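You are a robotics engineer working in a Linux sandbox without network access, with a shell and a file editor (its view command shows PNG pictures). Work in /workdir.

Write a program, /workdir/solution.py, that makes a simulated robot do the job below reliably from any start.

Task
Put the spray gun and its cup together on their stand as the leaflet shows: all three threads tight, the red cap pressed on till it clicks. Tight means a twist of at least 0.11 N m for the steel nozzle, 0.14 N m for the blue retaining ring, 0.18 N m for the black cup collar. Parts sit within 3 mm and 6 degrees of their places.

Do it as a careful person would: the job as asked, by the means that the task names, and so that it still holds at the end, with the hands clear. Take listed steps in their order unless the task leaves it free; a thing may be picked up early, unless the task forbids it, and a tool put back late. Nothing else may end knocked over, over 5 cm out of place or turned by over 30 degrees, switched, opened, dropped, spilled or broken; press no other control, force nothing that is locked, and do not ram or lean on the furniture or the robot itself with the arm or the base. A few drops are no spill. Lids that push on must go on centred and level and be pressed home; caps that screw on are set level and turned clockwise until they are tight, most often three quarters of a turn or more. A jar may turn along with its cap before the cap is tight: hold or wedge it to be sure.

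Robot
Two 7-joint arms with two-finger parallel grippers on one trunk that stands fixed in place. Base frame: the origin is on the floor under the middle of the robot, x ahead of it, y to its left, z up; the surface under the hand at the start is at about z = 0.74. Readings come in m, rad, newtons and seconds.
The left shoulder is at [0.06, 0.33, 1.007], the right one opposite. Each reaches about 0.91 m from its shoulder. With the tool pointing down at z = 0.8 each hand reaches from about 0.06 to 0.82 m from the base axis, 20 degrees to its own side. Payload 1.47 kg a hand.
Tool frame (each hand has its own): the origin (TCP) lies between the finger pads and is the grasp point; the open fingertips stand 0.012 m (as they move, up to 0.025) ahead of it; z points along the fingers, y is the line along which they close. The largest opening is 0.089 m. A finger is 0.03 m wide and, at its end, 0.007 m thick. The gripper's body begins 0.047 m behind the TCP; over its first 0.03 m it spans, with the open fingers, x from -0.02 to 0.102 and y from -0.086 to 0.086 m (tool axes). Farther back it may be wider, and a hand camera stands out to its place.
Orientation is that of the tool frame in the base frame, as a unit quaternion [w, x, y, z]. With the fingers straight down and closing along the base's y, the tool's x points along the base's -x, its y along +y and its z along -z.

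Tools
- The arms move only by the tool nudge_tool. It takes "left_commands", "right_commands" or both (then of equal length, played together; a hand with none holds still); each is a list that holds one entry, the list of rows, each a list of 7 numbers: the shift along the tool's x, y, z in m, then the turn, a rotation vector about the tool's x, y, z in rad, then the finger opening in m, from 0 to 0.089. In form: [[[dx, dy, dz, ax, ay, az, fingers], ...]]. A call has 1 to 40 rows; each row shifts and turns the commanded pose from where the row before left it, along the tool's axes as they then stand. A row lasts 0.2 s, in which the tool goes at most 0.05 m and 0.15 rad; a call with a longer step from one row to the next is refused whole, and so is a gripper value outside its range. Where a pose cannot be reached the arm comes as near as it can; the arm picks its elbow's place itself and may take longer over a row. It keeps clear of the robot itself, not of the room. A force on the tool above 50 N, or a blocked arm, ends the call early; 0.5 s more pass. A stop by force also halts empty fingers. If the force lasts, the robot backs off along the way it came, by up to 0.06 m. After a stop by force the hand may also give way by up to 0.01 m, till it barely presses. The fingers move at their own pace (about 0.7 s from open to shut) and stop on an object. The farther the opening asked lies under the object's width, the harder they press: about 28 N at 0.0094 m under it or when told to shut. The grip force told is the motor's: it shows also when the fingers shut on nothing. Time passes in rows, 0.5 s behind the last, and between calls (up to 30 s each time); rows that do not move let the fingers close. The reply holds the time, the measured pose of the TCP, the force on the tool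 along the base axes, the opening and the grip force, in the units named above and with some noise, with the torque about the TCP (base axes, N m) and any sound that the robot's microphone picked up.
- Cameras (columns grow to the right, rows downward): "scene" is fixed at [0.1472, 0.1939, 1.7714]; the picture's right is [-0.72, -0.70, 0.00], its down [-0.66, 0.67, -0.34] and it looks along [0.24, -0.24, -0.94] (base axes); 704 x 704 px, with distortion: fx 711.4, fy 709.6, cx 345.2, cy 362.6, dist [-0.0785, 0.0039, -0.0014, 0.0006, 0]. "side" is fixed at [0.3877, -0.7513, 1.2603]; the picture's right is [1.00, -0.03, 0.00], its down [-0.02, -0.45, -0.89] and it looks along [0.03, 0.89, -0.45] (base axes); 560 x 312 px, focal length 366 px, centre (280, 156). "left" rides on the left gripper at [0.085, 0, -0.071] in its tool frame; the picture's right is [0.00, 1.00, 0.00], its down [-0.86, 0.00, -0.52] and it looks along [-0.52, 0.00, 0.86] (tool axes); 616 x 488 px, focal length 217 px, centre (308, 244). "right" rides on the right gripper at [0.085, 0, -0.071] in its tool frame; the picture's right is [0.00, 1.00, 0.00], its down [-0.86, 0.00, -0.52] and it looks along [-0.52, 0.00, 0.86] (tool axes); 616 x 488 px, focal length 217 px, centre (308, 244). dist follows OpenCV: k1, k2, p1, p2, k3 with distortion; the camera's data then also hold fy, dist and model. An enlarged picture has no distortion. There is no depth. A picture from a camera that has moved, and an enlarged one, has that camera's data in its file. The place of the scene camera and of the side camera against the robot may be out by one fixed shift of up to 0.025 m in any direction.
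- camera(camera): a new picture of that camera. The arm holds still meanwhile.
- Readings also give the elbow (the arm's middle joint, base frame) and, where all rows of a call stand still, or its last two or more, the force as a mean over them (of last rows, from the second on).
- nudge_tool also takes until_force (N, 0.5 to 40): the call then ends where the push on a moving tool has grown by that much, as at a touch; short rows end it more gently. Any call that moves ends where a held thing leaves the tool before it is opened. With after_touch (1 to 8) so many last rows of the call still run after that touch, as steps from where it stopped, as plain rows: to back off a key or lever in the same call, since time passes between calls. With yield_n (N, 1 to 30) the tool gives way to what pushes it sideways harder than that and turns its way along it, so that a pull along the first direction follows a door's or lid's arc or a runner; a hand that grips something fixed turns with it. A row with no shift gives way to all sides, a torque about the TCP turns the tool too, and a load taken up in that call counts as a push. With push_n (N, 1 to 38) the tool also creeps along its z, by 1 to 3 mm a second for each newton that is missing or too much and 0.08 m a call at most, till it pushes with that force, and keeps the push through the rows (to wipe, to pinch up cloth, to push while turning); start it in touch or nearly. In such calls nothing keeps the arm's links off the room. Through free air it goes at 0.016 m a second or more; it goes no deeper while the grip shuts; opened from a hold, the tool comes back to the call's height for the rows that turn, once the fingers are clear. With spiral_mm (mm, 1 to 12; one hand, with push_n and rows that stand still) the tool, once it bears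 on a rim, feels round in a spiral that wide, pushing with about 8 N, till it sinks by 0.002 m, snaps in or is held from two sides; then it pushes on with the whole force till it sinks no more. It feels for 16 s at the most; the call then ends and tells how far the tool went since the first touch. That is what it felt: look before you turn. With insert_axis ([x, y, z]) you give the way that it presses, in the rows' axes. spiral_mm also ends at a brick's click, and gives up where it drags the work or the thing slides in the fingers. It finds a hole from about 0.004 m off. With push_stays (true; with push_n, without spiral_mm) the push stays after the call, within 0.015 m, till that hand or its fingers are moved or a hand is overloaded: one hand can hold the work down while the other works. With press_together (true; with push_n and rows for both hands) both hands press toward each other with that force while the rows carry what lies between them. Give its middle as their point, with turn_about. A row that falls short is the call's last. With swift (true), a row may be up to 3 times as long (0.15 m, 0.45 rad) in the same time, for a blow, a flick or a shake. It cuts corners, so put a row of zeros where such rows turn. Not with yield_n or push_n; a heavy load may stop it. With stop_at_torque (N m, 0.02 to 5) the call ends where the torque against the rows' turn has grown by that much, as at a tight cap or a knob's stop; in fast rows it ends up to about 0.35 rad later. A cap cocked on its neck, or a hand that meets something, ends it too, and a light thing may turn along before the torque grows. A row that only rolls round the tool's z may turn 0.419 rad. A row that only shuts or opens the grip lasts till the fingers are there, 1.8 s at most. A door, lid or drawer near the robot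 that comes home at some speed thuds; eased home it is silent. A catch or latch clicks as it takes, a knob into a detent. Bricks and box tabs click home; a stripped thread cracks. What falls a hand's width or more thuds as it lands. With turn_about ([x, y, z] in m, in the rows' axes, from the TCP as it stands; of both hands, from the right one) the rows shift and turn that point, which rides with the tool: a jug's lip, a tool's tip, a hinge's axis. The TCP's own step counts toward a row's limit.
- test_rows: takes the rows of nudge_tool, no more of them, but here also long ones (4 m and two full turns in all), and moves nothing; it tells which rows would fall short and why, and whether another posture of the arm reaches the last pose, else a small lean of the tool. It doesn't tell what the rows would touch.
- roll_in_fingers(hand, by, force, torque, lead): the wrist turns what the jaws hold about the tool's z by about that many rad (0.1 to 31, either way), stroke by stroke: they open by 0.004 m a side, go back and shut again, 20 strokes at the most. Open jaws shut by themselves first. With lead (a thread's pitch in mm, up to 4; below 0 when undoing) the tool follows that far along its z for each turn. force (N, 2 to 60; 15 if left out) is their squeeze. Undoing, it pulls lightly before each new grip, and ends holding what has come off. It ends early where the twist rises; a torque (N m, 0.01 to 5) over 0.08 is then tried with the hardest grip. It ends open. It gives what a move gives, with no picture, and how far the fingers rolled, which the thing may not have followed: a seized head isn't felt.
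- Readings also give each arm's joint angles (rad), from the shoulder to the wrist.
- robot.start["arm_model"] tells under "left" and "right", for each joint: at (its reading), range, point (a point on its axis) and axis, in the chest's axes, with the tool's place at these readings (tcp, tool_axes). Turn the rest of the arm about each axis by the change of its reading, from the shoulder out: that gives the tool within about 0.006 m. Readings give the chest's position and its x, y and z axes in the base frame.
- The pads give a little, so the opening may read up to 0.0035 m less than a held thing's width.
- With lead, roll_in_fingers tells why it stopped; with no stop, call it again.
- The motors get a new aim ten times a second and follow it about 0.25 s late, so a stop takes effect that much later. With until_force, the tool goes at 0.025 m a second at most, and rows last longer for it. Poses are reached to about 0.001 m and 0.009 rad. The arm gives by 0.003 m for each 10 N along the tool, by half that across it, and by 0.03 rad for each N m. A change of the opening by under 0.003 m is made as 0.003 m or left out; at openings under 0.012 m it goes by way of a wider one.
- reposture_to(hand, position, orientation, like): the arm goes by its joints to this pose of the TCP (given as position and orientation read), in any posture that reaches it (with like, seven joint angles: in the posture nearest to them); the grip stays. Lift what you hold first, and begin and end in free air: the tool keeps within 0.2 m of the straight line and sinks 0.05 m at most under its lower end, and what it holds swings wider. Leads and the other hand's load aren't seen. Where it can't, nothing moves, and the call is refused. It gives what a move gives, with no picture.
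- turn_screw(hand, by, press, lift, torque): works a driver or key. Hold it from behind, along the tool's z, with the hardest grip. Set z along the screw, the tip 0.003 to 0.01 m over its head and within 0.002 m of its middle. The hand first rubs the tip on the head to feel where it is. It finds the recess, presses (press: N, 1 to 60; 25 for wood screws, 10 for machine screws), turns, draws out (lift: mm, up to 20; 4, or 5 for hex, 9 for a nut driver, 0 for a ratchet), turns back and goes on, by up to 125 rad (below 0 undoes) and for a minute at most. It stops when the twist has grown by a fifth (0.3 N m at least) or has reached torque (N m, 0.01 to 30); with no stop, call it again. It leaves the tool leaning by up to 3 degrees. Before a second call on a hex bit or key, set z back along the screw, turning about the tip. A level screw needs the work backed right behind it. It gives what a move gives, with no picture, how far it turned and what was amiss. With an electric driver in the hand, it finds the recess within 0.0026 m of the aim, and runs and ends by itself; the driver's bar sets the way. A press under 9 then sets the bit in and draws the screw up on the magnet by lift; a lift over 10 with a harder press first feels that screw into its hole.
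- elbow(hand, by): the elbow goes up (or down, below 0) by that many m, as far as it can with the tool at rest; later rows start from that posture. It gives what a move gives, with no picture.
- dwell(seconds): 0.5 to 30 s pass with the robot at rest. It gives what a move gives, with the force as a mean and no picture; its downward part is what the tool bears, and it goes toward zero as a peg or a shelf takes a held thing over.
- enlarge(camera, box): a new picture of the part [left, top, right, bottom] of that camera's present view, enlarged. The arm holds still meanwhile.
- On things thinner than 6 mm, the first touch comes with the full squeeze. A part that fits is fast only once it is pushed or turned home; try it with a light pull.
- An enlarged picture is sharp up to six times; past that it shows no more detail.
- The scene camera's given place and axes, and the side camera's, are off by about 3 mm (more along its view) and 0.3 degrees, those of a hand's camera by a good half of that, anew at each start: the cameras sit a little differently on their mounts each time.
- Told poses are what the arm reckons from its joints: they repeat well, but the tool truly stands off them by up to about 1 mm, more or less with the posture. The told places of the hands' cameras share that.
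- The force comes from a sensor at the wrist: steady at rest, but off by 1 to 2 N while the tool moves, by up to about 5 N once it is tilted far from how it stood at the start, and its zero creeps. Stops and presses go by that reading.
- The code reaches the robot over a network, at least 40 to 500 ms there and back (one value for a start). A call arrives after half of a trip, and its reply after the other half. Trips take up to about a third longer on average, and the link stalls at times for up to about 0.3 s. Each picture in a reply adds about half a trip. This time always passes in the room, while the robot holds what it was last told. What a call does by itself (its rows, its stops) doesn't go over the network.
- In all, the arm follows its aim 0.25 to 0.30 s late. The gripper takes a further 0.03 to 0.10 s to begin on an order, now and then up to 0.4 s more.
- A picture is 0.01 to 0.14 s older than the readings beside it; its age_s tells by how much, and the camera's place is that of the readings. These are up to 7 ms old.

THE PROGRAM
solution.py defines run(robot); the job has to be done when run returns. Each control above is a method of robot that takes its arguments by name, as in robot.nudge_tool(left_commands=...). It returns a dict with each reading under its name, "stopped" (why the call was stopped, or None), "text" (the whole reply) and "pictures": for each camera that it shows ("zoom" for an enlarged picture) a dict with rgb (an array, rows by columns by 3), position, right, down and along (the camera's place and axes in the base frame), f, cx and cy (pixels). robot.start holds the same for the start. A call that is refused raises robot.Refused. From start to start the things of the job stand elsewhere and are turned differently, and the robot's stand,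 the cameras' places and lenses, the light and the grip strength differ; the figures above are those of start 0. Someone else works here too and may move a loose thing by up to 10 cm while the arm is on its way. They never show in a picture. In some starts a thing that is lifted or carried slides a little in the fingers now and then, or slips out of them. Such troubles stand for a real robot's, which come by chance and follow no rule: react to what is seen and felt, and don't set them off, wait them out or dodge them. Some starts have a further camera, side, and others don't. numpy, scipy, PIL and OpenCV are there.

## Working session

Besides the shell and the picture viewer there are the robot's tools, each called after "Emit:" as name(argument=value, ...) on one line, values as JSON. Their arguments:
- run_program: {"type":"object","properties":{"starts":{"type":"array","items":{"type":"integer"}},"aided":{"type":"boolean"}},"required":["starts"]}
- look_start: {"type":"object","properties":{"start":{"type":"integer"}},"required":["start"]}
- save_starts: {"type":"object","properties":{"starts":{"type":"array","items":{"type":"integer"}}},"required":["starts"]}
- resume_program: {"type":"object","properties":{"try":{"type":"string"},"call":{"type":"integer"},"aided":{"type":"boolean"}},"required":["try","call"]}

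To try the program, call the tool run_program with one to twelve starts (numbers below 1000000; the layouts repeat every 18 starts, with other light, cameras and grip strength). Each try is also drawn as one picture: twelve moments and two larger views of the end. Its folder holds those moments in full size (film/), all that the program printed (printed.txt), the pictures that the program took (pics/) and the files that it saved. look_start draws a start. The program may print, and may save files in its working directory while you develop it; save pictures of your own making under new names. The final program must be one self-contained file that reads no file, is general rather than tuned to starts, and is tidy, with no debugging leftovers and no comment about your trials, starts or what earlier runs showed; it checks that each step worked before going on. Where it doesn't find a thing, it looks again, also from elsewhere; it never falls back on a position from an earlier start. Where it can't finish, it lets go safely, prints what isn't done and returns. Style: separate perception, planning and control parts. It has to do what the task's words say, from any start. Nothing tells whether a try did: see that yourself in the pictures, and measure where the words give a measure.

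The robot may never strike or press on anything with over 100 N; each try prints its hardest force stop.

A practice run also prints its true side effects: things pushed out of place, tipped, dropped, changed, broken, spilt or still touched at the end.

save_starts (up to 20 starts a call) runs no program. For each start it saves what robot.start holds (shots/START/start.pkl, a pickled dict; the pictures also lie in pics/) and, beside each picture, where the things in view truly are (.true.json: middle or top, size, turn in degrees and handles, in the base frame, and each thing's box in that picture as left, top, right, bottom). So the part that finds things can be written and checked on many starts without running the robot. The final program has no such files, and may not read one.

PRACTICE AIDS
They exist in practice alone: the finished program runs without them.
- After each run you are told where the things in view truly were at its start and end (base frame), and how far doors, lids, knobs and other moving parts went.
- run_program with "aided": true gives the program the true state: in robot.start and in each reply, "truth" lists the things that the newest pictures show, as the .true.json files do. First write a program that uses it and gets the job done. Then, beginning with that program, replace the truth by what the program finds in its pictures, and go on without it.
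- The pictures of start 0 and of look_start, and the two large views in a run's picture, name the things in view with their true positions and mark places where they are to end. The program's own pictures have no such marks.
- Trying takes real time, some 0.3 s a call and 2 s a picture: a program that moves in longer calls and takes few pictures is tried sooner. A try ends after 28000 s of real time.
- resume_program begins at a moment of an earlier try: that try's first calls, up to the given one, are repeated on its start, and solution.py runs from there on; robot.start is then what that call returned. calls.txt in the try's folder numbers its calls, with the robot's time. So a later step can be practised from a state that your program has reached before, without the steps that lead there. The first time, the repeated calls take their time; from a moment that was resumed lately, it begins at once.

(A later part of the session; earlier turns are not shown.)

```bash
cd /workdir; cat src/a_geometry.py src/b_parts.py src/c_fitting.py
```

```text
"""Assemble the spray gun and its cup on their stand, in the leaflet's order."""

from dataclasses import dataclass

import cv2
import numpy as np
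from scipy.optimize import least_squares
from scipy.spatial import cKDTree
from scipy.spatial.transform import Rotation

# =============================================================================
# Geometry
# =============================================================================

MM = 0.001
UP = np.array([0.0, 0.0, 1.0])
TOOL_DOWN = np.diag([-1.0, 1.0, -1.0])


def turn(vector):
    """Rotation matrix of a rotation vector."""
    return Rotation.from_rotvec(vector).as_matrix()


def turn_vector(matrix):
    return Rotation.from_matrix(matrix).as_rotvec()


def norm(vectors):
    return np.linalg.norm(vectors, axis=-1)


def unit(vectors):
    return vectors / np.maximum(norm(vectors), 1e-12)[..., None]


def heading(angle):
    return np.array([np.cos(angle), np.sin(angle), 0.0])


def wrap(angle, period=2 * np.pi):
    return (angle + period / 2) % period - period / 2


class Pose:
    """A frame: its origin and its axes (as columns) in a parent frame."""

    def __init__(self, origin, axes=None):
        self.origin = np.array(origin, float)
        self.axes = np.eye(3) if axes is None else np.array(axes, float)

    def outward(self, points):
        return np.asarray(points) @ self.axes.T + self.origin

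    def inward(self, points):
        return (np.asarray(points) - self.origin) @ self.axes

    def __mul__(self, other):
        return Pose(self.outward(other.origin), self.axes @ other.axes)

    def inverse(self):
        return Pose(-self.origin @ self.axes, self.axes.T)

    def shifted(self, shift):
        return Pose(self.origin + shift, self.axes)

    def at_height(self, z):
        return Pose([self.origin[0], self.origin[1], z], self.axes)

    @property
    def tilt(self):
        """Angle between the frame's z axis and the vertical line."""
        return float(np.arccos(min(1.0, abs(self.axes[2, 2]))))


class Shape:
    """A solid of revolution, given by its closed (radius, height) outline in mm."""

    CELL = 0.1 * MM

    def __init__(self, outline):
        self.outline = np.array(outline, float) * MM
        self.radius, self.height = self.outline.max(axis=0)
        self.low = self.outline[:, 1].min()
        cells = np.round((self.outline - [0, self.low]) / self.CELL).astype(np.int32)
        section = np.zeros((cells[:, 1].max() + 3, cells[:, 0].max() + 3), np.uint8)
        cv2.fillPoly(section, [cells], 1)
        self.section = cv2.erode(section, np.ones((3, 3), np.uint8)).astype(bool)

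    def inner_points(self, count):
        """Points that are spread evenly through the solid."""
        rows, columns = np.nonzero(self.section)
        volume = np.cumsum(columns + 0.5)
        chosen = np.searchsorted(volume, (np.arange(count) + 0.5) / count * volume[-1])
        radii, angles = columns[chosen] * self.CELL, np.arange(count) * np.pi * (3 - np.sqrt(5))
        return np.stack([radii * np.cos(angles), radii * np.sin(angles), rows[chosen] * self.CELL + self.low], 1)

    def rims(self, spacing=3 * MM):
        """Points on the circles that the outline's corners sweep."""
        return np.array([r * heading(angle) + z * UP for r, z in self.outline
                         for angle in np.linspace(0, 2 * np.pi, int(2 * np.pi * r / spacing) + 2)])

    def hides(self, points, eye):
        """Which points does the solid hide from the eye? All in the solid's frame."""
        steps = np.arange(0.4 * MM, 2 * self.radius + self.height - self.low, 0.5 * MM)
        along = points[:, None] + unit(eye - points)[:, None] * steps[:, None]
        rows = np.round((along[..., 2] - self.low) / self.CELL).astype(int)
        columns = np.round(norm(along[..., :2]) / self.CELL).astype(int)
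        last_row, last_column = np.array(self.section.shape) - 1
        inside = self.section[np.clip(rows, 0, last_row), np.minimum(columns, last_column)]
        return (inside & (rows > 0)).any(axis=1)

    def edges(self, eye, spacing=MM):
        """Points and directions of the creases and contours that the eye can see."""
        points, directions = [], []
        bearing, distance = np.arctan2(eye[1], eye[0]), max(norm(eye[:2]), 1e-6)
        for (r, z), (next_r, next_z) in zip(self.outline, np.roll(self.outline, -1, axis=0)):
            if r > 0:
                angles = np.linspace(0, 2 * np.pi, max(16, int(2 * np.pi * r / spacing)), endpoint=False)
                c, s = np.cos(angles), np.sin(angles)
                points.append(np.stack([r * c, r * s, np.full_like(c, z)], 1))
                directions.append(np.stack([-s, c, 0 * c], 1))
            if next_z - z > 2 * MM and r > 0:
                cosine = (r + (next_r - r) / (next_z - z) * (eye[2] - z)) / distance
                for angle in bearing + np.arccos(cosine) * np.array([-1, 1]) if abs(cosine) < 1 else []:
                    start, end = r * heading(angle) + z * UP, next_r * heading(angle) + next_z * UP
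                    shares = np.linspace(0, 1, max(3, int(norm(end - start) / spacing) + 2))[1:-1, None]
                    points.append(start + shares * (end - start))
                    directions.append(np.tile(unit(end - start), (len(shares), 1)))
        points, directions = np.concatenate(points), np.concatenate(directions)
        seen = ~self.hides(points, eye)
        return points[seen], directions[seen]


def grid_over(area, step, z):
    """Level grid of points between a low and a high corner."""
    xs, ys = (np.linspace(low, high, round((high - low) / step) + 1) for low, high in np.transpose(area)[:2])
    return np.stack(np.meshgrid(xs, ys, [z], indexing="ij"), -1)[:, :, 0]


def box_points(box):
    """Points all over the top of a box and at its lower corners."""
    top = grid_over(box, 4 * MM, box[1][2])
    return np.concatenate([top.reshape(-1, 3), top[[0, 0, -1, -1], [0, -1, 0, -1]] - UP * (box[1][2] - box[0][2])])


def fingertip_lead(opening):
    """How far the fingertips stand ahead of the TCP; the fingers swing on a linkage."""
    return np.sqrt(0.055 ** 2 - (opening / 2 - 0.0089) ** 2) - 0.030


def hand_boxes(opening):
    """The hand as boxes (low corner, high corner) in the tool frame: fingertips first, the camera last."""
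    tip, pad = fingertip_lead(opening), opening / 2
    finger = [((-0.015, pad, tip - 0.011), (0.015, pad + 0.007, tip)),
              ((-0.015, pad, tip - 0.040), (0.015, pad + 0.0135, tip - 0.010)),
              ((-0.015, pad, tip - 0.056), (0.015, pad + 0.022, tip - 0.040)),
              ((-0.009, pad, tip - 0.095), (0.009, pad + 0.036, tip - 0.052)),
              ((-0.009, pad, tip - 0.095), (0.009, pad + 0.050, tip - 0.060))]
    fingers = [box for low, high in finger
               for box in ((low, high), ((low[0], -high[1], low[2]), (high[0], -low[1], high[2])))]
    body = [((-0.030, -0.055, -0.100), (0.030, 0.055, -0.048)),
            ((-0.038, -0.052, -0.160), (0.038, 0.052, -0.100)),
            ((-0.050, -0.055, -0.230), (0.050, 0.055, -0.160)),
            ((-0.059, -0.020, -0.122), (-0.030, 0.020, -0.081)),
            ((0.030, -0.010, -0.130), (0.080, 0.010, -0.090)),
            ((0.068, -0.021, -0.102), (0.110, 0.021, -0.062))]
    return np.array(fingers + body)


def boxes_hide(boxes, points, eye):
    """Which points do the boxes hide from the eye? All in the boxes' frame."""
    way = (points - eye)[:, None]
    way = np.where(np.abs(way) < 1e-9, 1e-9, way)
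    first, second = (boxes[:, 0] - eye) / way, (boxes[:, 1] - eye) / way
    enter, leave = np.minimum(first, second).max(-1), np.maximum(first, second).min(-1)
    return ((enter < leave) & (enter < 1) & (leave > 0)).any(axis=1)


# =============================================================================
# The things of the job
# =============================================================================

BENCH = 0.740
PLATE = BENCH + 0.008
NECK = BENCH + 0.144
SEAT_FROM_GUN = 0.1045
PITCH = 0.0015
THREAD_TURN = 3 * 2 * np.pi


@dataclass(frozen=True, eq=False)
class Part:
    """A loose part. Lengths are in m; the colour is (brightness, red - green, green - blue) against wood."""

    name: str
    shape: Shape
    colour: tuple
    clarity: float          # share of its outline's edges that a picture usually shows
    width: float            # between the jaws
    tips: float             # height of the fingertips over its foot while it is held
    home: str               # "gun" or "seat"
    rest: float             # height of its foot over that of its home once it is fitted
    entry: float            # height of its foot over that of its home as it starts to go on
    perch: float = 0.0      # height of its foot over the bench where it is kept
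    twist: float = 0.0      # torque that makes its thread tight
    slide: float = 0.0      # last part of its way home, where the fingers have no room and it slides by itself
    ledge: float = 0.0      # height of a rim of its own that lies under the fingertips

    @property
    def middle(self):
        return UP * self.shape.height / 2

    @property
    def size(self):
        """Radius of the ball round its middle that holds it."""
        return float(np.hypot(self.shape.radius, self.shape.height / 2))


GUN_HEAD = Shape([(0, -30), (16.5, -30), (16.5, -18), (7.5, -18), (7.5, -1.2), (6.5, 0), (5.7, 0),
                  (4.9, -1.2), (4.9, -28), (0, -28)])
CUP_SEAT = Shape([(26.3, 0), (30.9, 0), (30.9, 12.8), (29.9, 13.8), (27.9, 13.8), (26.3, 12.3)])

HORN_TOP = np.array([(7.1, -3.3, 36.7), (11.6, -3.3, 36.7), (11.6, 3.3, 36.7), (7.1, 3.3, 36.7)]) * MM

# The parts block round the needle's axis, with x towards the gasket: its upper deck, lower deck and rails.
BLOCK_BOXES = np.array([[(-0.070, -0.020, BENCH), (0.020, 0.020, BENCH + 0.016)],
                        [(0.020, -0.020, BENCH), (0.080, 0.020, BENCH + 0.008)],
                        [(0.047, -0.020, BENCH), (0.063, 0.020, BENCH + 0.016)]])

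# In the stand's frame, which has the gun on its z axis and x towards the seat; boxes by low and high corner.
STAND_MIDDLE, STAND_HALF_SIZE = 0.011, np.array([0.139, 0.042])
BENCH_TOP = np.array([(-0.318, -0.330), (0.450, 0.226)])
STAND_BOXES = np.array([[(-0.128, -0.042, BENCH), (0.150, 0.042, PLATE)],
                        [(-0.150, -0.010, 0.775), (-0.110, 0.010, 0.815)],
                        [(-0.115, -0.016, PLATE), (-0.075, 0.016, 0.832)],
                        [(-0.080, -0.012, 0.790), (-0.015, 0.012, 0.845)],
                        [(0.015, -0.011, 0.790), (0.042, 0.011, 0.847)],
                        [(-0.019, -0.019, PLATE), (0.019, 0.019, 0.800)],
                        [(-0.014, -0.014, 0.800), (0.014, 0.014, 0.855)],
                        [(-0.010, 0.010, 0.780), (0.010, 0.030, 0.800)]])

SPRING = Part("needle spring", Shape([(3.2, 0), (4.5, 0), (4.5, 24), (3.2, 24)]),
              (-0.27, -0.07, -0.12), 0.6, 0.009, 0.014, "gun", -0.070, 0.0, slide=0.058)
NEEDLE = Part("paint needle", Shape([(0, 0), (4.5, 0), (4.5, 33), (2, 35), (2, 54), (0.7, 59), (0, 59)]),
              (-0.72, 0.22, 0.64), 0.6, 0.009, 0.022, "gun", -0.046, 0.0, perch=0.006, slide=0.026)
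GASKET = Part("white gasket", Shape([(7.9, 0.6), (15, 0.6), (15, 2.4), (7.9, 2.4)]),
              (0.42, -0.13, -0.20), 0.95, 0.030, -0.002, "gun", -0.018, 0.0, perch=0.016, slide=0.0025)
BAFFLE = Part("black baffle ring", Shape([(7.9, 0.7), (15, 0.7), (15, 8.3), (14.3, 9), (7.9, 9)]),
              (-0.63, -0.09, -0.17), 0.87, 0.030, 0.003, "gun", -0.015, 0.0)
NOZZLE = Part("steel nozzle", Shape([(0, 0), (10.5, 0), (10.5, 11), (6, 15), (5.2, 21), (1.2, 24), (0, 24)]),
              (-0.25, -0.08, -0.14), 0.72, 0.021, 0.004, "gun", -0.006, -0.0015, twist=0.11)
AIR_CAP = Part("brass air cap", Shape([(0, 0), (15.4, 0), (15.4, 4), (13.5, 4), (13.5, 24), (11, 28),
                                       (1.8, 28), (1.8, 22), (0, 22)]),
               (-0.38, 0.12, 0.75), 0.75, 0.027, 0.012, "gun", -0.006, 0.005)
RING = Part("blue retaining ring", Shape([(17.4, 0), (20.5, 0), (21.4, 1), (21.4, 24.2), (20, 26), (14, 26),
                                          (14, 22), (17.4, 22)]),
            (-0.65, -0.58, -0.62), 0.8, 0.043, 0.010, "gun", -0.024, -0.0195, twist=0.14)
CUP = Part("grey outer cup", Shape([(0, 0), (24, 0), (26, 1.7), (26, 64), (23.9, 64), (22.8, 62.8), (22.8, 4.3),
                                    (0, 4.3)]),
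           (-0.42, -0.12, -0.17), 0.75, 0.051, 0.040, "seat", 0.0, 0.014)
LINER = Part("white cup liner", Shape([(0, 0), (20, 0), (22.4, 2.8), (22.4, 56), (25.5, 56), (25.5, 58),
                                       (20.7, 58), (19.8, 57), (19.8, 3.4), (0, 3.4)]),
             (0.03, -0.09, -0.14), 0.82, 0.049, 0.050, "seat", 0.008, 0.064, slide=0.008)
STRAINER = Part("green strainer", Shape([(0, 0), (19.2, 0), (19.2, 6), (25.4, 6), (25.4, 8), (18, 8), (18, 12),
                                         (17, 13), (16, 13), (16, 7), (6, 7), (6, 21), (5, 22), (0, 22)]),
                (-0.35, -0.44, 0.06), 0.75, 0.012, 0.014, "seat", 0.060, 0.066, ledge=0.013)
LID = Part("yellow cup lid", Shape([(0, 0), (25.4, 0), (25.4, 3), (21.4, 3), (21.4, 18), (8, 24), (8, 36),
                                    (4.3, 36), (4.3, 20), (0, 20)]),
           (-0.18, 0.05, 0.70), 0.85, 0.043, 0.007, "seat", 0.068, 0.073, ledge=0.004)
COLLAR = Part("black cup collar", Shape([(26.7, 0), (29, 0), (30, 1), (30, 15.5), (22.2, 15.5), (22.2, 13),
                                         (26.7, 13)]),
              (-0.85, -0.08, -0.15), 0.87, 0.060, 0.004, "seat", 0.0577, 0.0622, twist=0.18)
RED_CAP = Part("red spout cap", Shape([(0, 0), (10.9, 0), (10.9, 14.5), (9.5, 16.5), (0, 16.5)]),
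               (-0.44, 0.70, -0.13), 0.82, 0.022, 0.005, "seat", 0.092, 0.104)

LEAFLET_ORDER = (SPRING, NEEDLE, GASKET, BAFFLE, NOZZLE, AIR_CAP, RING, CUP, LINER, STRAINER, LID, COLLAR, RED_CAP)


# =============================================================================
# Perception: fitting shapes to pictures
# =============================================================================

def sample(image, pixels):
    """Values of an image at (column, row) places; the border is repeated."""
    flat = (pixels.reshape(-1, 2) - 0.5).astype(np.float32)
    grid = np.resize(flat, (-(-len(flat) // 1024), 1024, 2))
    values = cv2.remap(image, grid, None, cv2.INTER_LINEAR, borderMode=cv2.BORDER_REPLICATE)
    return values.reshape(-1, *image.shape[2:])[:len(flat)].reshape(pixels.shape[:-1] + image.shape[2:])


def camera_axes(picture):
    return Rotation.from_matrix(np.stack([picture["right"], picture["down"], picture["along"]], 1)).as_matrix()


class View:
    """A picture of a hand's camera, with the pose of that hand and its opening."""

    def __init__(self, picture, tool, opening, mount_error):
        self.picture, self.rgb = picture, picture["rgb"]
        self.focal = picture["f"]
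        self.centre = np.array([picture["cx"], picture["cy"]])
        self.size = np.array(self.rgb.shape[1::-1])
        self.told = Pose(picture["position"], camera_axes(picture))
        self.tool, self.opening = tool, opening
        self.camera = self.corrected(mount_error)
        self._tensors = {}

    def corrected(self, mount_error):
        """The camera's pose, given its shift and turn on the mount in its own axes."""
        return self.told * Pose(mount_error[:3], turn(mount_error[3:]))

    def project(self, points, camera=None):
        local = (camera or self.camera).inward(points)
        return self.centre + self.focal * local[..., :2] / np.maximum(local[..., 2:], 1e-3)

    def pixels_per_metre(self, point):
        return self.focal / max(self.camera.inward(point)[2], 1e-3)

    def shows(self, points, margin=0.5 * MM):
        """Which points lie inside the picture and are not hidden by the hand itself?"""
        pixels = self.project(points)
        inside = ((pixels > 3) & (pixels < self.size - 3)).all(axis=-1)
        boxes = hand_boxes(self.opening)[:-2] + np.array([-margin, margin])[:, None]
        return inside & ~boxes_hide(boxes, self.tool.inward(points), self.tool.inward(self.camera.origin))

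    def outlines(self, bodies, margin=3):
        """Mask of the picture's pixels that are covered by convex bodies, each given by its points."""
        mask = np.zeros(self.rgb.shape[:2], np.uint8)
        for body in bodies:
            cv2.fillConvexPoly(mask, cv2.convexHull(np.round(self.project(body)).astype(np.int32)), 1)
        return cv2.dilate(mask, np.ones((2 * margin + 1,) * 2, np.uint8)).astype(np.float32)

    def contrast(self, pixels, normals, blur):
        """Squared colour gradient across and along an edge, in units of the picture's grain."""
        blur = round(blur * 4) / 4
        if blur not in self._tensors:
            image = cv2.GaussianBlur(np.log(self.rgb.astype(np.float32) + 25), (0, 0), blur)
            dx, dy = (cv2.Sobel(image, cv2.CV_32F, *order, scale=blur / 8) for order in ((1, 0), (0, 1)))
            tensor = np.stack([(dx * dx).sum(2), (dx * dy).sum(2), (dy * dy).sum(2)], 2)
            self._tensors[blur] = tensor / (3 * np.median(tensor[..., 0] + tensor[..., 2]) + 0.025 ** 2)
        xx, xy, yy = np.moveaxis(sample(self._tensors[blur], pixels), -1, 0)
        across = np.maximum(xx * normals[..., 0] ** 2 + 2 * xy * normals[..., 0] * normals[..., 1]
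                            + yy * normals[..., 1] ** 2, 0)
        return across, xx + yy - across


@dataclass
class Fit:
    pose: Pose
    support: float          # share of the expected edges that the pictures show


def expected_edges(view, shape, pose, others=(), spacing=MM):
    """Edge points of a posed shape (in its own frame) that a view shows, and their normals in it."""
    points, directions = shape.edges(pose.inward(view.camera.origin), spacing)
    world = pose.outward(points)
    seen = view.shows(world)
    for other, other_pose in others:
        seen &= ~other.hides(other_pose.inward(world), other_pose.inward(view.camera.origin))
    along = unit(view.project(pose.outward(points + 0.1 * MM * directions)) - view.project(world))
    return points[seen], np.stack([-along[seen, 1], along[seen, 0]], 1)


def edge_scores(view, shape, pose, shifts, step, others=()):
    """How well the shape's edges meet edges of the picture, for each shift of its pose."""
    points, normals = expected_edges(view, shape, pose, others, max(2 * step, shape.radius / 8))
    if len(points) < 12:
        return np.zeros(len(shifts))
    blur = np.clip(0.5 * step * view.pixels_per_metre(pose.origin), 1.0, 6.0)
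    across, along = view.contrast(view.project(pose.outward(points) + shifts[:, None]), normals, blur)
    return ((across - along) / (across + along + 2 * np.sqrt(across) + 1)).mean(axis=1)


def search(views, shape, pose, reach, others=(), directions=np.eye(3)[:2]):
    """Shift the pose along two directions, by up to reach, to where the edges fit best."""
    while True:
        step = max(reach / 12, 0.25 * MM)
        line = np.arange(-np.ceil(reach / step), np.ceil(reach / step) + 1) * step
        shifts = np.stack(np.meshgrid(line, line), -1).reshape(-1, 2) @ directions
        scores = sum(edge_scores(view, shape, pose, shifts, step, others) for view in views)
        pose = pose.shifted(shifts[np.argmax(scores)])
        if step < 0.5 * MM:
            return pose
        reach = 2.5 * step


def snap(view, shape, pose, reach, others=()):
    """Find, for each expected edge point, the picture's edge within reach of it."""
    points, normals = expected_edges(view, shape, pose, others)
    if not len(points):
        return points, normals, normals, np.zeros(0)
    reach = max(reach * view.pixels_per_metre(pose.origin), 1.5)
    offsets = np.linspace(-reach, reach, 25)
    pixels = view.project(pose.outward(points))
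    across, along = view.contrast(pixels[:, None] + normals[:, None] * offsets[:, None], normals[:, None], 1.25)
    strength = np.sqrt(across)
    inner = strength[:, 1:-1]
    peaks = (inner > strength[:, :-2]) & (inner >= strength[:, 2:]) & (across > 3 * along)[:, 1:-1]
    trust = peaks * inner ** 2 / (inner ** 2 + 1)
    best = np.argmax(trust * np.sqrt(inner) * np.exp(-1.5 * (offsets[1:-1] / reach) ** 2), axis=1)
    rows = np.arange(len(points))
    before, at, after = (strength[rows, best + k] for k in range(3))
    fraction = np.clip(0.5 * (before - after) / np.minimum(before - 2 * at + after, -1e-9), -0.5, 0.5)
    found = offsets[best + 1] + fraction * (offsets[1] - offsets[0])
    return points, normals, pixels + normals * found[:, None], trust[rows, best]


def edge_misfit(view, matches, pose, camera=None):
    """Weighted distances (in units of 0.15 mm) between expected and found edges."""
    points, normals, found, trust = matches
    gaps = ((view.project(pose.outward(points), camera) - found) * normals).sum(axis=1)
    return np.sqrt(trust) * gaps / max(0.15 * MM * view.pixels_per_metre(pose.origin), 0.5)


def support(views, shape, pose, others=()):
    trust = np.concatenate([snap(view, shape, pose, 0.4 * MM, others)[3] for view in views])
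    return float(trust.mean()) if len(trust) >= 20 else 0.0


def refine(views, shape, start, height_slack=0.0, tilt_slack=0.0, others=()):
    """Least-squares pose of a shape; the slacks tell how far its height and tilt may be off."""
    slack = np.array([0.02, 0.02, height_slack, tilt_slack, tilt_slack])
    free = slack > 0

    def posed(values):
        change = np.zeros(6)
        change[:5][free] = values * slack[free]
        return Pose(start.origin + change[:3], turn(change[3:]) @ start.axes)

    def misfit(values):
        pose = posed(values)
        return np.concatenate([edge_misfit(v, m, pose) for v, m in zip(views, matches)] + [values] * 4)

    values = np.zeros(free.sum())
    for reach in (1.0 * MM, 0.7 * MM, 0.5 * MM, 0.4 * MM):
        matches = [snap(view, shape, posed(values), reach, others) for view in views]
        values = least_squares(misfit, values, loss="cauchy", x_scale="jac", max_nfev=12).x
    return Fit(posed(values), support(views, shape, posed(values), others))


def locate(views, shape, guess, reach, height_slack=0.0, tilt_slack=0.0, others=()):
    return refine(views, shape, search(views, shape, guess, reach, others), height_slack, tilt_slack, others)
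```

```bash
cd /workdir; cat src/d_survey.py src/e_bench.py src/g_reach.py
```

```text
# =============================================================================
# Perception: finding the things on the bench
# =============================================================================

BENCH_AREA = np.array([[0.24, -0.42], [0.96, 0.54]])
WOOD = np.array([150.0, 125.0, 95.0])


class Overview(View):
    """Overlapping enlargements from one place, joined and balanced so that the bench has a standard colour."""

    def __init__(self, tiles):
        focal = tiles[0].focal
        corners = np.array([(np.array([0 * t.size, t.size]) - t.centre) * focal / t.focal for t in tiles])
        centre, size = -corners[:, 0].min(axis=0), np.ptp(corners.reshape(-1, 2), axis=0).astype(int)
        canvas = np.full((size[1], size[0], 3), np.nan, np.float32)
        rays = (np.stack(np.meshgrid(*map(np.arange, size)), -1) + 0.5 - centre) / focal
        for tile in tiles:
            pixels = rays * tile.focal + tile.centre
            covered = ((pixels > 0) & (pixels < tile.size)).all(axis=-1)
            colours, before = sample(tile.rgb.astype(np.float32), pixels[covered]), canvas[covered]
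            shared = ~np.isnan(before[:, 0])
            if shared.any():
                colours *= np.median((before[shared] + 1) / (colours[shared] + 1), axis=0)
            canvas[covered] = np.where(shared[:, None], before, colours)
        picture = {**tiles[0].picture, "rgb": np.nan_to_num(canvas), "f": focal, "cx": centre[0], "cy": centre[1]}
        super().__init__(picture, tiles[0].tool, tiles[0].opening, np.zeros(6))
        self.camera = tiles[0].camera
        middle = grid_over(np.array([[0.38, -0.28], [0.68, 0.40]]), 5 * MM, BENCH).reshape(-1, 3)
        self.rgb *= WOOD / np.median(sample(self.rgb, self.project(middle[self.shows(middle)])), axis=0)
        red, green, blue = cv2.split(np.log((cv2.GaussianBlur(self.rgb, (0, 0), 1) + 8) / (WOOD + 8)))
        self.tints = np.stack([(red + green + blue) / 3, red - green, green - blue], -1).astype(np.float32)

    def tints_at(self, points):
        """Colours against wood at points in space; zero where the picture does not show them."""
        flat = points.reshape(-1, 3)
        return (sample(self.tints, self.project(flat)) * self.shows(flat)[:, None]).reshape(points.shape)

    def colour_misfit(self, part, feet):
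        """Squared distance, in tolerances, of the colour found from the part's, if it stood at these feet."""
        found = sample(self.tints, self.project(feet[..., None, :] + part.shape.inner_points(24))).mean(axis=-2)
        tolerance = np.array([0.17, 0.025, 0.03]) + np.array([0.15, 0.15, 0.2]) * np.hypot(*part.colour[1:])
        return (((found - part.colour) / tolerance) ** 2).sum(axis=-1)

    def likely_places(self, part, stand, covered, count=3):
        """Where colour and edges suggest that the part stands, outside the covered pixels; best first."""
        coarse = 3 * MM
        middles = stand.outward(grid_over(BENCH_TOP, coarse, BENCH + part.perch + part.shape.height / 2)).reshape(-1, 3)
        middles = middles[(norm(self.tints_at(middles + [part.shape.radius * 0.6, 0, 0])[:, 1:]) > 0.05)
                          & (sample(covered, self.project(middles)) < 0.5)]
        feet = middles - UP * part.shape.height / 2
        misfits = self.colour_misfit(part, feet)
        feet, misfits = feet[misfits < 9], misfits[misfits < 9]
        fine = grid_over(np.array([[-1, -1], [1, 1]]) * coarse / 4, coarse / 2, 0).reshape(-1, 3)
        cells = np.floor(feet[:, :2] / 0.06) @ [1, 1000]
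        places, scores = [np.zeros((0, 3))], [np.zeros(0)]
        for cell in np.unique(cells):
            middle = feet[cells == cell].mean(axis=0)
            places.append((feet[cells == cell][:, None] + fine).reshape(-1, 3))
            scores.append(edge_scores(self, part.shape, Pose(middle), places[-1] - middle, coarse / 2)
                          - np.repeat(misfits[cells == cell], len(fine)) / 60)
        places, scores, best = np.concatenate(places), np.concatenate(scores), []
        while len(best) < count and len(scores) and scores.max() > 0.05:
            best.append(places[np.argmax(scores)])
            apart = norm(places - best[-1]) > part.shape.radius + 4 * MM
            places, scores = places[apart], scores[apart]
        return best


def find_plate(overviews):
    """The middle and the heading (up to a half turn) of the stand's grey plate."""
    step = 3 * MM
    points = grid_over(BENCH_AREA, step, PLATE)
    grey = np.mean([np.clip(-view.tints_at(points)[..., 2] / 0.1, 0, 1) for view in overviews], axis=0) ** 2
    offsets = grid_over(np.array([[-55, -55], [55, 55]]) * step, step, 0)
    best = (-np.inf,)
    for angle in np.radians(np.arange(0, 180, 3)):
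        outside = (np.abs(offsets @ turn(UP * angle))[..., :2] - STAND_HALF_SIZE).max(axis=-1)
        inner, outer = (outside < 0) & (outside > -0.015), (outside > 0) & (outside < 0.012)
        score = cv2.filter2D(grey, -1, inner / inner.sum() - outer / outer.sum())
        best = max(best, (score.max(), angle, np.argmax(score)))
    return points.reshape(-1, 3)[best[2]], best[1]


def find_stand(overviews):
    """The stand's frame: on the floor under the gun's axis, with x towards the cup's seat."""
    middle, angle = find_plate(overviews)
    fits = []
    for towards_seat in (angle, angle + np.pi):
        guess = Pose(middle - STAND_MIDDLE * heading(towards_seat), turn(UP * towards_seat))
        fits += [locate([view], GUN_HEAD, guess.at_height(NECK), 0.012) for view in overviews]
    best = max(fits, key=lambda fit: fit.support)
    return best.pose.at_height(0) if best.support > 0.5 else None


def calibrate(views, landmarks):
    """A camera's error on its mount and the places of some landmarks, from views all round them.

    The landmarks are (shape, rough place) pairs of known height; each view comes with its landmark's index.
    Returns None unless the views agree.
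    """
    rays = []
    for view, index in views:
        shape, place = landmarks[index]
        fit = locate([view], shape, Pose(place), 0.010)
        if fit.support > 0.35:
            rays.append((view, index, unit(view.camera.inward(fit.pose.origin))))

    def places(values):
        return [place + np.append(shift, 0) for (_, place), shift in zip(landmarks, values[6:].reshape(-1, 2))]

    def misfit(values):
        gaps = [np.cross(ray, view.corrected(values[:6]).inward(places(values)[index])) for view, index, ray in rays]
        return np.concatenate([np.ravel(gaps) / (0.3 * MM), values[:3] / 0.004, values[3:6] / 0.006])

    if min(sum(index == k for _, index, _ in rays) for k in range(len(landmarks))) < 2:
        return None
    result = least_squares(misfit, np.zeros(6 + 2 * len(landmarks)), x_scale=MM, loss="soft_l1")
    agreed = np.median(norm(result.fun[:-6].reshape(-1, 3))) < 2
    return (result.x[:6], places(result.x)) if agreed else None


def sightings(overviews, part, stand, covered):
    """Poses at which the overviews seem to show a part; a support of 1 stands for a usual, clear sight."""
    def rated(view, pose):
        pose = search([view], part.shape, pose, 2 * MM)
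        edges = support([view], part.shape, pose) / part.clarity
        return Fit(pose, max(edges - view.colour_misfit(part, pose.origin) / 50, 0))

    fits = []
    for finder in overviews:
        for place in finder.likely_places(part, stand, covered[finder]):
            if any(norm(fit.pose.origin - place) < 4 * MM for fit in fits):
                continue
            first = rated(finder, Pose(place))
            if first.support < 0.6:
                continue
            ray = first.pose.origin + UP * part.shape.height / 2 - finder.camera.origin
            options = []
            for rise in {0.0, -part.perch, PLATE - BENCH - part.perch}:
                pose = first.pose.shifted(ray * rise / ray[2])
                second = max([rated(view, pose).support for view in overviews if view is not finder], default=0)
                options.append(Fit(pose, 0.7 * first.support + 0.3 * max(second, 0.4) - 0.04 * (rise != 0)))
            fits.append(max(options, key=lambda fit: fit.support))
    return fits


def find_parts(overviews, parts, stand, bodies):
    """Poses of those parts that the overviews show beside the known bodies; plain ones are sought first."""
    found, bodies = {}, list(bodies)
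    for part in sorted(parts, key=lambda part: -np.hypot(*part.colour[1:]) * part.shape.radius):
        covered = {view: view.outlines(bodies, 0) for view in overviews}
        best = max(sightings(overviews, part, stand, covered), key=lambda fit: fit.support, default=None)
        if best and best.support > 0.7:
            found[part] = best.pose
            bodies.append(best.pose.outward(part.shape.rims()))
    return found


def find_sheets(overviews, bodies):
    """Points on whatever is made of paper or card, taken to lean back like the leaflet."""
    step = 6 * MM
    points = grid_over(BENCH_AREA, step, BENCH)
    paper = np.zeros(points.shape[:2], np.uint8)
    for view in overviews:
        bright, red, yellow = np.moveaxis(view.tints_at(points), -1, 0)
        paper |= (bright > -0.1) & (yellow < -0.06) & (red > -0.2) & (sample(view.outlines(bodies), view.project(points)) == 0)
    _, labels, statistics, _ = cv2.connectedComponentsWithStats(paper)
    sheets = []
    for label in np.flatnonzero(statistics[1:, 2:4].max(axis=1) * step > 0.17) + 1:
        sheet = np.zeros_like(paper)
        cv2.fillConvexPoly(sheet, cv2.convexHull(cv2.findNonZero((labels == label).astype(np.uint8))), 1)
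        heights = np.minimum(2 * step * cv2.distanceTransform(sheet, cv2.DIST_L2, 5), 0.26)
        sheets.append((points + UP * heights[..., None])[sheet > 0])
    return sheets


def find_clutter(overviews, stand, bodies):
    """Points on top of the low things that are neither bare bench nor one of the known bodies."""
    points = stand.outward(grid_over(BENCH_TOP, 3 * MM, BENCH + 0.012))
    bare = strange = np.zeros(points.shape[:2], bool)
    for view in overviews:
        odd = norm(view.tints_at(points)[..., 1:]) > 0.08
        bare = bare | (~odd & view.shows(points.reshape(-1, 3)).reshape(odd.shape))
        strange = strange | (odd & (sample(view.outlines(bodies, 5), view.project(points)) == 0))
    solid = cv2.morphologyEx((strange & ~bare).astype(np.uint8), cv2.MORPH_OPEN, np.ones((4, 4), np.uint8))
    return points[solid > 0] + UP * 0.004


def measure_part(views, part, guess, reach, others):
    """The fit of an upright part in close views of it, or None; its height is taken from the parallax."""
    pose = search(views[-1:], part.shape, guess, reach, others)
    ray = pose.origin + UP * part.shape.height / 2 - views[-1].camera.origin
    heights = {guess.origin[2], BENCH, PLATE, BENCH + part.perch} if len(views) > 1 else {guess.origin[2]}
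    fits = [refine(views, part.shape, pose.shifted(ray * (z - pose.origin[2]) / ray[2]), others=others)
            for z in heights]
    best = max(fits, key=lambda fit: fit.support)
    return best if best.support > 0.65 * part.clarity else None


def height_on_axis(view, part, place, others):
    """By how much a part on a known axis stands above its place, and the support for that."""
    rises = np.arange(-4, 2000 * (part.entry - part.rest + 0.012)) * MM / 2
    play = grid_over(np.array([[-0.5, -0.5], [0.5, 0.5]]) * MM, 0.5 * MM, 0).reshape(-1, 3)
    best = Fit(place, 0.0)
    for band in np.array_split(rises, len(rises) // 10):
        middle = place.shifted(UP * band.mean())
        shifts = (play + (band - band.mean())[:, None, None] * UP).reshape(-1, 3)
        pose = middle.shifted(shifts[np.argmax(edge_scores(view, part.shape, middle, shifts, 0.4 * MM, others))])
        best = max(best, Fit(pose, support([view], part.shape, pose, others)), key=lambda fit: fit.support)
    return best.pose.origin[2] - place.origin[2], best.support


def horn_heading(views, cap):
    """The direction (up to a half turn) in which the air cap's two horns lie."""
    angles = np.radians(np.arange(0, 180, 2))
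    scores = np.zeros(len(angles))
    for view in views:
        blur = np.clip(0.4 * MM * view.pixels_per_metre(cap.origin), 1, 4)
        for index, angle in enumerate(angles):
            corners = np.concatenate([Pose(cap.origin, turn(UP * side)).outward(HORN_TOP) for side in (angle, angle + np.pi)])
            starts, ends = corners, np.roll(corners.reshape(2, 4, 3), 1, axis=1).reshape(8, 3)
            points = starts + np.linspace(0.1, 0.9, 7)[:, None, None] * (ends - starts)
            along = unit(view.project(ends) - view.project(starts))
            across, beside = view.contrast(view.project(points), along[:, ::-1] * [-1, 1], blur)
            scores[index] += ((across - beside) / (across + beside + 2 * np.sqrt(across) + 1)).mean()
    return angles[np.argmax(scores)]


# =============================================================================
# What is known of the bench
# =============================================================================

class Bench:
    """Where the stand, the parts and everything else that may be in the way are."""

    def __init__(self, stand):
        self.stand = stand
        self.loose = {}
        self.fitted = []
        self.block = None
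        self.sheets, self.clutter = [], np.zeros((0, 3))

    def home(self, name):
        return self.stand.outward([0, 0, NECK] if name == "gun" else [SEAT_FROM_GUN, 0, PLATE])

    def place_of(self, part):
        return Pose(self.home(part.home) + UP * part.rest)

    def solids(self, without=None):
        """The round things, as (shape, pose) pairs."""
        return ([(GUN_HEAD, Pose(self.home("gun"))), (CUP_SEAT, Pose(self.home("seat")))]
                + [(part.shape, self.place_of(part)) for part in self.fitted if part is not without]
                + [(part.shape, pose) for part, pose in self.loose.items() if part is not without])

    def solids_near(self, point, without=None, distance=0.09):
        return [(shape, pose) for shape, pose in self.solids(without) if norm((pose.origin - point)[:2]) < distance]

    def bodies(self, without=None):
        """The stand and the parts as convex bodies, the stand's plate first."""
        return ([self.stand.outward(box_points(box)) for box in STAND_BOXES]
                + [pose.outward(shape.rims()) for shape, pose in self.solids(without)])

    def obstacles(self, without=None):
        """Points on top of all that stands on the bench."""
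        low = [self.clutter]
        if self.block:
            beside = (np.abs(self.block.inward(self.clutter)[:, :2] - [0.005, 0]) > [0.085, 0.03]).any(axis=1)
            low = [self.clutter[beside]] + [self.block.outward(box_points(box)) for box in BLOCK_BOXES]
        return np.concatenate(self.bodies(without) + self.sheets + low)

    def top_at(self, home):
        """The height of what has been put together at the gun or in the seat."""
        return max(pose.origin[2] + shape.height for shape, pose in self.solids_near(self.home(home), distance=2 * MM))

    def survey(self, overviews, parts):
        """Find these parts, and all else that stands about, afresh."""
        for part in parts:
            self.loose.pop(part, None)
        printed = [sheet * [1, 1, 0] + UP * BENCH for sheet in find_sheets(overviews, self.bodies())]
        self.loose.update(find_parts(overviews, parts, self.stand, self.bodies()[1:] + printed))
        self.sheets = find_sheets(overviews, self.bodies())
        self.clutter = find_clutter(overviews, self.stand, self.bodies())
        if NEEDLE in self.loose and GASKET in self.loose:
            way = self.loose[GASKET].origin - self.loose[NEEDLE].origin
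            if abs(norm(way) - 0.056) < 0.006:
                self.block = Pose(self.loose[NEEDLE].origin * [1, 1, 0], turn(UP * np.arctan2(way[1], way[0])))


# =============================================================================
# Planning: what an arm can reach
# =============================================================================

WIDE_OPEN = 0.089


def tool_axes(camera_heading, lean=np.zeros(3)):
    """A hand that points down with its camera towards a heading, then leant by a rotation vector."""
    return turn(lean) @ turn(UP * (camera_heading - np.pi)) @ TOOL_DOWN


def heading_and_lean(axes):
    axis = np.cross(-UP, axes[:, 2])
    lean = unit(axis) * np.arctan2(norm(axis), -axes[2, 2])
    camera_side = turn(-lean) @ axes[:, 0]
    return np.arctan2(camera_side[1], camera_side[0]), lean


class Reach:
    """An arm's workspace. Its wrist's roll runs from 0 to 2 pi; at both ends the camera faces the shoulder."""

    ROLL_MARGIN = 0.4

    def __init__(self, side, model, chest):
        joints = np.array(model["point"])
        self.side = side
        self.shoulder = joints[0] + chest
        self.span = norm(joints[3] - joints[0]) + norm(joints[4] - joints[3]) - 0.012
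        wrist = (np.array(model["tool_axes"]) @ (joints[4] - model["tcp"]))
        self.wrist_back, self.wrist_aside = abs(wrist[2]), norm(wrist[:2])

    def bearing(self, point):
        return np.arctan2(*(point - self.shoulder)[1::-1])

    def spare(self, pose):
        """How much farther the arm could stretch at this pose."""
        way = pose.inward(self.shoulder) + [0, 0, self.wrist_back]
        return self.span - np.hypot(norm(way[:2]) - self.wrist_aside, way[2])

    def drawn_in(self, pose):
        """The pose, drawn level towards the shoulder as far as needed to be in reach."""
        for _ in range(3):
            pose = pose.shifted(heading(self.bearing(pose.origin)) * min(self.spare(pose), 0))
        return pose

    def roll_of(self, pose):
        return (self.bearing(pose.origin) + np.pi - heading_and_lean(pose.axes)[0]) % (2 * np.pi)

    def roll_towards(self, goal, present):
        """The roll at a goal; just past the nominal end of the range, the wrist stays on its present side."""
        roll = self.roll_of(goal)
        near = present + wrap(roll - present)
        return near if -0.15 < near < 2 * np.pi + 0.15 else roll

    def pose(self, point, roll, lean=np.zeros(3)):
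        return Pose(point, tool_axes(self.bearing(np.asarray(point)) + np.pi - roll, lean))

    def between(self, start, start_roll, goal, step):
        """Poses on the straight line from one pose to the next, a row apart."""
        goal_roll = self.roll_towards(goal, start_roll)
        start_lean, goal_lean = heading_and_lean(start.axes)[1], heading_and_lean(goal.axes)[1]
        swing = self.bearing(goal.origin) - self.bearing(start.origin) - (goal_roll - start_roll)
        count = int(max(norm(goal.origin - start.origin) / step,
                        (abs(swing) + norm(goal_lean - start_lean)) / 0.12)) + 1
        first = heading_and_lean(start.axes)[0]
        return [Pose(start.origin + share * (goal.origin - start.origin),
                     tool_axes(first + share * swing, start_lean + share * (goal_lean - start_lean)))
                for share in np.arange(1, count + 1) / count]
```

```bash
cd /workdir; cat src/h_grasp.py src/k_arm.py
```

```text
# =============================================================================
# Planning: how to take a part and how to put it down
# =============================================================================

TRAVEL = 0.932          # nothing that is carried hangs lower than this
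FINGER_GAP = 0.005
ROLLS = np.linspace(Reach.ROLL_MARGIN, 2 * np.pi - Reach.ROLL_MARGIN, 25)


def clearance(tool, boxes, obstacles):
    """The least distance of the obstacles from boxes that are brought in along the tool's axis."""
    points = tool.inward(obstacles)[:, None]
    outside = np.maximum(np.maximum(boxes[:, 0] - [0, 0, 1] - points, points - boxes[:, 1]), 0)
    return float(norm(outside).min(initial=1.0))


def nearby(obstacles, point, above):
    """The obstacles that a hand working at a point could meet."""
    distance, height = norm((obstacles - point)[:, :2]), obstacles[:, 2] - point[2]
    return obstacles[(obstacles[:, 2] > above) & (distance < np.clip(0.075 + 3 * height, 0.075, 0.2))]


@dataclass
class Grasp:
    """A hand's way to a part that stands upright: from the gate by the near pose to the pose that holds it."""

    reach: Reach
    axes: np.ndarray
    aside: float            # of the part's axis from the middle of the pads
    part: Part

    @property
    def lean(self):
        return Pose(np.zeros(3), self.axes).tilt

    @property
    def opening(self):
        return self.part.width + 2 * FINGER_GAP

    def holding(self, foot):
        tips = max(self.part.tips, (self.part.ledge or BENCH - foot[2]) + 0.015 * np.sin(self.lean))
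        return Pose(foot + UP * tips - self.axes @ [self.aside, 0, fingertip_lead(self.part.width)], self.axes)

    def near(self, foot):
        rise = self.part.shape.height - self.part.tips + 0.016
        return self.holding(foot).shifted(-self.axes[:, 2] * rise)

    def gate(self, foot):
        return self.reach.drawn_in(self.holding(foot).shifted(-self.axes[:, 2] * (TRAVEL - foot[2]) / np.cos(self.lean)))

    def room(self, foot, obstacles):
        """How far the hand, and the part on its way up, stay from the obstacles."""
        hand = np.concatenate([hand_boxes(self.opening), hand_boxes(self.part.width)[:2]])
        near, gate = self.near(foot), self.gate(foot)
        gaps = [clearance(self.holding(foot), hand, obstacles)]
        if self.lean > 0 or norm((gate.origin - near.origin)[:2]) > MM:
            load = self.holding(foot).inward(foot) + np.array([[-1, -1, -1], [1, 1, 0]]) * self.part.shape.radius
            gaps += [clearance(near.shifted(share * (gate.origin - near.origin)), np.append(hand, [load], 0), obstacles)
                     for share in (0.2, 0.4, 0.6)]
        return min(gaps)


def plan_grasp(part, foot, home, obstacles, reaches, rolls, upright_only=False):
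    """The best way to take a part that stands at a foot; None if there is none.

    Best is an upright hand that also reaches the part's home, then room to spare, then little turning of the wrist.
    """
    obstacles = nearby(obstacles, foot, foot[2] + min(part.tips - 2 * MM, 2 * MM))
    serves = [reach.spare(reach.pose(home + UP * (part.entry + part.tips + 0.045), np.pi)) > 0 for reach in reaches]
    best, least = None, np.inf
    for lean in np.radians([0] if upright_only else [0, 7, -7, 14, -14, 21, -21, 28, -28]):
        for aside in (0, 0.005, -0.005) if lean or not part.twist else (0,):
            for reach, present, served in zip(reaches, rolls, serves):
                for roll in ROLLS if served or not upright_only else ():
                    upright = reach.pose(foot, roll).axes
                    grasp = Grasp(reach, turn(upright[:, 1] * lean) @ upright, aside, part)
                    cost = (6 * (lean != 0 or not served) + 8 * abs(lean) + 200 * abs(aside)
                            + 0.15 * abs(roll - present) + 6 * norm((foot - reach.shoulder)[:2]))
                    if cost + 1.5 >= least or min(reach.spare(grasp.holding(foot)), reach.spare(grasp.near(foot))) < 0:
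                        continue
                    room = grasp.room(foot, obstacles)
                    cost += 0.03 / np.clip(room, MM / 10, 0.02)
                    if room > 2.5 * MM and cost < least:
                        best, least = grasp, cost
    return best


def plan_placing(part, held, foot, obstacles, reach, present, rise, sweep=0.0, headings=np.arange(0, 6.28, 0.2)):
    """The pose in which to bring a part (held at a pose in the hand) down by a rise to a foot; None if there is none.

    The hand must also be free to turn it on, clockwise, through a sweep.
    """
    obstacles = nearby(obstacles[norm((obstacles - foot)[:, :2]) > 0.033], foot, foot[2])
    hand, best, least = hand_boxes(part.width + 2 * FINGER_GAP), None, np.inf
    for angle in headings:
        poses = [Pose(foot, turn(UP * (angle - more))) for more in np.arange(0, sweep + 0.1, 0.2)]
        tools = [pose * held.inverse() for pose in poses]
        roll = reach.roll_of(tools[0])
        if ROLLS[0] <= roll <= ROLLS[-1] - sweep and reach.spare(tools[0].shifted(UP * rise)) > 0:
            room = min(clearance(tool, hand, obstacles) for tool in tools)
            cost = 0.15 * abs(roll - present) + 0.03 / np.clip(room, MM / 10, 0.02) + 5 * tools[0].tilt
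            if room > 2.5 * MM and cost < least:
                best, least = poses[0], cost
    return best


def free_spots(part, bench, reaches):
    """Places on the bench that each arm reaches with an upright hand, the roomiest first."""
    spots = bench.stand.outward(grid_over(BENCH_TOP + [[0.06], [-0.06]], 0.02, BENCH)).reshape(-1, 3)
    far = np.max([norm((spots - reach.shoulder)[:, :2]) for reach in reaches], axis=0)
    spots = spots[(far < 0.68) & (spots[:, 0] > 0.32)]
    room = cKDTree(bench.obstacles(part)[:, :2]).query(spots[:, :2])[0] - part.shape.radius
    order = np.argsort(0.03 * norm(spots - bench.home(part.home)) - np.minimum(room, 0.06))
    return spots[order][room[order] > 0.015]


def plan_cup_hold(stand, seat):
    """The hand's pose that holds the cup by its wall: across the stand, from the robot's side, nearly level."""
    across = stand.axes[:, 1] * np.sign(stand.axes[:, 1] @ seat)
    upright = tool_axes(np.arctan2(across[1], across[0]))
    axes = turn(upright[:, 1] * np.radians(70)) @ upright
    return Pose(seat + UP * 0.034 - axes[:, 2] * 0.017, axes)


def plan_collar_hold(cup_hold, collar, turned):
    """The other hand's pose on the collar, leaning away from the hand at the cup and turned clockwise by an angle."""
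    upright = tool_axes(heading_and_lean(cup_hold.axes)[0] - turned)
    axes = turn(upright[:, 1] * np.radians(-15)) @ upright
    return Pose(collar + UP * (COLLAR.tips + 0.002) - axes[:, 2] * fingertip_lead(COLLAR.width), axes)


# =============================================================================
# Control: one arm with its hand and camera
# =============================================================================

class Trouble(Exception):
    """A step did not go as planned."""


class Arm:
    """Moves one hand along straight lines and takes pictures with its camera."""

    def __init__(self, robot, side):
        self.robot, self.side = robot, side
        self.reach = Reach(side, robot.start["arm_model"][side], robot.start["chest position"])
        self.lens = robot.start["pictures"][side]
        self.mount_error = np.zeros(6)
        self.reply = robot.start
        self.asked_opening = min(self.opening, WIDE_OPEN)
        self.camera_in_tool = self.pose.inverse() * Pose(self.lens["position"], camera_axes(self.lens))

    # ---- readings ----

    def call(self, control, **arguments):
        reply = getattr(self.robot, control)(**arguments)
        self.reply = {**self.reply, **reply}
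        return reply

    def reading(self, name):
        return np.array(self.reply[f"{self.side}_{name}"], float)

    @property
    def pose(self):
        w, x, y, z = self.reading("orientation")
        return Pose(self.reading("position"), Rotation.from_quat([x, y, z, w]).as_matrix())

    @property
    def opening(self):
        return float(self.reading("gripper_width"))

    @property
    def lift_force(self):
        return float(self.reading("contact_force")[2])

    @property
    def twist(self):
        return float(self.reading("torque")[2])

    @property
    def roll(self):
        """The wrist's roll, with the whole turns taken from its joint."""
        by_joint = np.pi + self.reading("joint angles")[6] * (1 if self.side == "right" else -1)
        return by_joint + wrap(self.reach.roll_of(self.pose) - by_joint)

    # ---- pictures ----

    def _view(self, picture):
        """The camera's place is reckoned from the tool's, so that both share the arm's error."""
        placed = {**picture, "position": self.pose.outward(self.camera_in_tool.origin)}
        return View(placed, self.pose, self.opening, self.mount_error)

    def enlarge(self, centre, width):
        """An enlarged picture of the part of the camera's view that is so many pixels wide."""
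        size = np.array(self.lens["rgb"].shape[1::-1])
        half = size * np.clip(width / size[0], 1 / 6, 1) / 2
        centre = np.clip(centre, half, size - half)
        box = np.round(np.concatenate([centre - half, centre + half])).astype(int).tolist()
        return self._view(self.call("enlarge", camera=self.side, box=box)["pictures"]["zoom"])

    def look_at(self, point, radius):
        """An enlarged picture of a ball in space."""
        local = (self.pose * self.camera_in_tool).inward(point)
        depth = max(local[2], 0.03)
        centre = np.array([self.lens["cx"], self.lens["cy"]]) + self.lens["f"] * local[:2] / depth
        return self.enlarge(centre, 2.6 * self.lens["f"] * radius * norm(local) / depth ** 2)

    def tiles(self):
        """Four enlargements that cover the bench from a survey pose."""
        focal, centre = self.lens["f"], np.array([self.lens["cx"], self.lens["cy"]])
        outward = 1 if self.side == "left" else -1
        return [self.enlarge(centre + focal * np.array([across * outward, down]), 0.945 * focal)
                for across in (-0.66, 0.25) for down in (-0.75, -0.105)]

    # ---- motion ----

    def rows(self, waypoints, step=0.04):
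        """Rows that lead through the waypoints and keep the wrist within its range."""
        rows, last, roll = [], self.pose, self.roll
        for goal in waypoints:
            for pose in self.reach.between(last, roll, goal, step):
                move = last.inverse() * pose
                rows.append([*move.origin.tolist(), *turn_vector(move.axes).tolist(), self.asked_opening])
                last = pose
            roll = self.reach.roll_towards(goal, roll)
        return rows

    def still(self, count):
        return [[0.0] * 6 + [self.asked_opening]] * count

    def play(self, rows, **options):
        """Play rows; returns why they were stopped, or None."""
        for first in range(0, len(rows), 40):
            options[f"{self.side}_commands"] = [rows[first:first + 40]]
            stopped = self.call("nudge_tool", **options)["stopped"]
            if stopped:
                return stopped
        return None

    def move(self, *waypoints, step=0.04):
        """Go through free air."""
        for _ in range(3):
            stopped = self.play(self.rows(waypoints, step) + self.still(2))
            miss = self.pose.inverse() * waypoints[-1]
            if stopped:
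                raise Trouble(f"the {self.side} arm was stopped: {stopped}")
            if norm(miss.origin) < 3 * MM and norm(turn_vector(miss.axes)) < 0.03:
                return
            waypoints = waypoints[-1:]
        raise Trouble(f"the {self.side} arm fell short by {norm(miss.origin):.3f} m")

    def settle(self, goal):
        """Come as close to a nearby pose as the joints allow."""
        for _ in range(4):
            miss = self.pose.inverse() * goal
            if norm(miss.origin) < 0.3 * MM and norm(turn_vector(miss.axes)) < 0.006:
                return
            self.play(self.rows([goal]) + self.still(2))

    def feel(self, goal, force, step=2 * MM):
        """Go slowly towards a pose till the push has grown by a force; tells whether it did."""
        return self.play(self.rows([goal], step) + self.still(2), until_force=force) is not None

    def wind(self, angle):
        """Turn an upright hand clockwise and let it follow the thread."""
        count = int(angle / 0.14) + 1
        self.play([[0, 0, PITCH * angle / count / (2 * np.pi), 0, 0, angle / count, self.asked_opening]] * count)

    def advance(self, distance):
        """Shift the hand's aim along its fingers; against something firm, that makes it press."""
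        self.play([[0, 0, distance, 0, 0, 0, self.asked_opening]] + self.still(3))

    def raise_elbow(self):
        """With its upper arm leaning back, the arm must reach out over the shoulder, or it winds up its first joint."""
        joints = self.reading("joint angles")
        if joints[1] < 0.1 and abs(joints[2]) > 0.25:
            self.call("elbow", hand=self.side, by=0.3)

    def set_opening(self, opening):
        self.asked_opening = float(np.clip(opening, 0, WIDE_OPEN))
        self.play(self.still(4))
```

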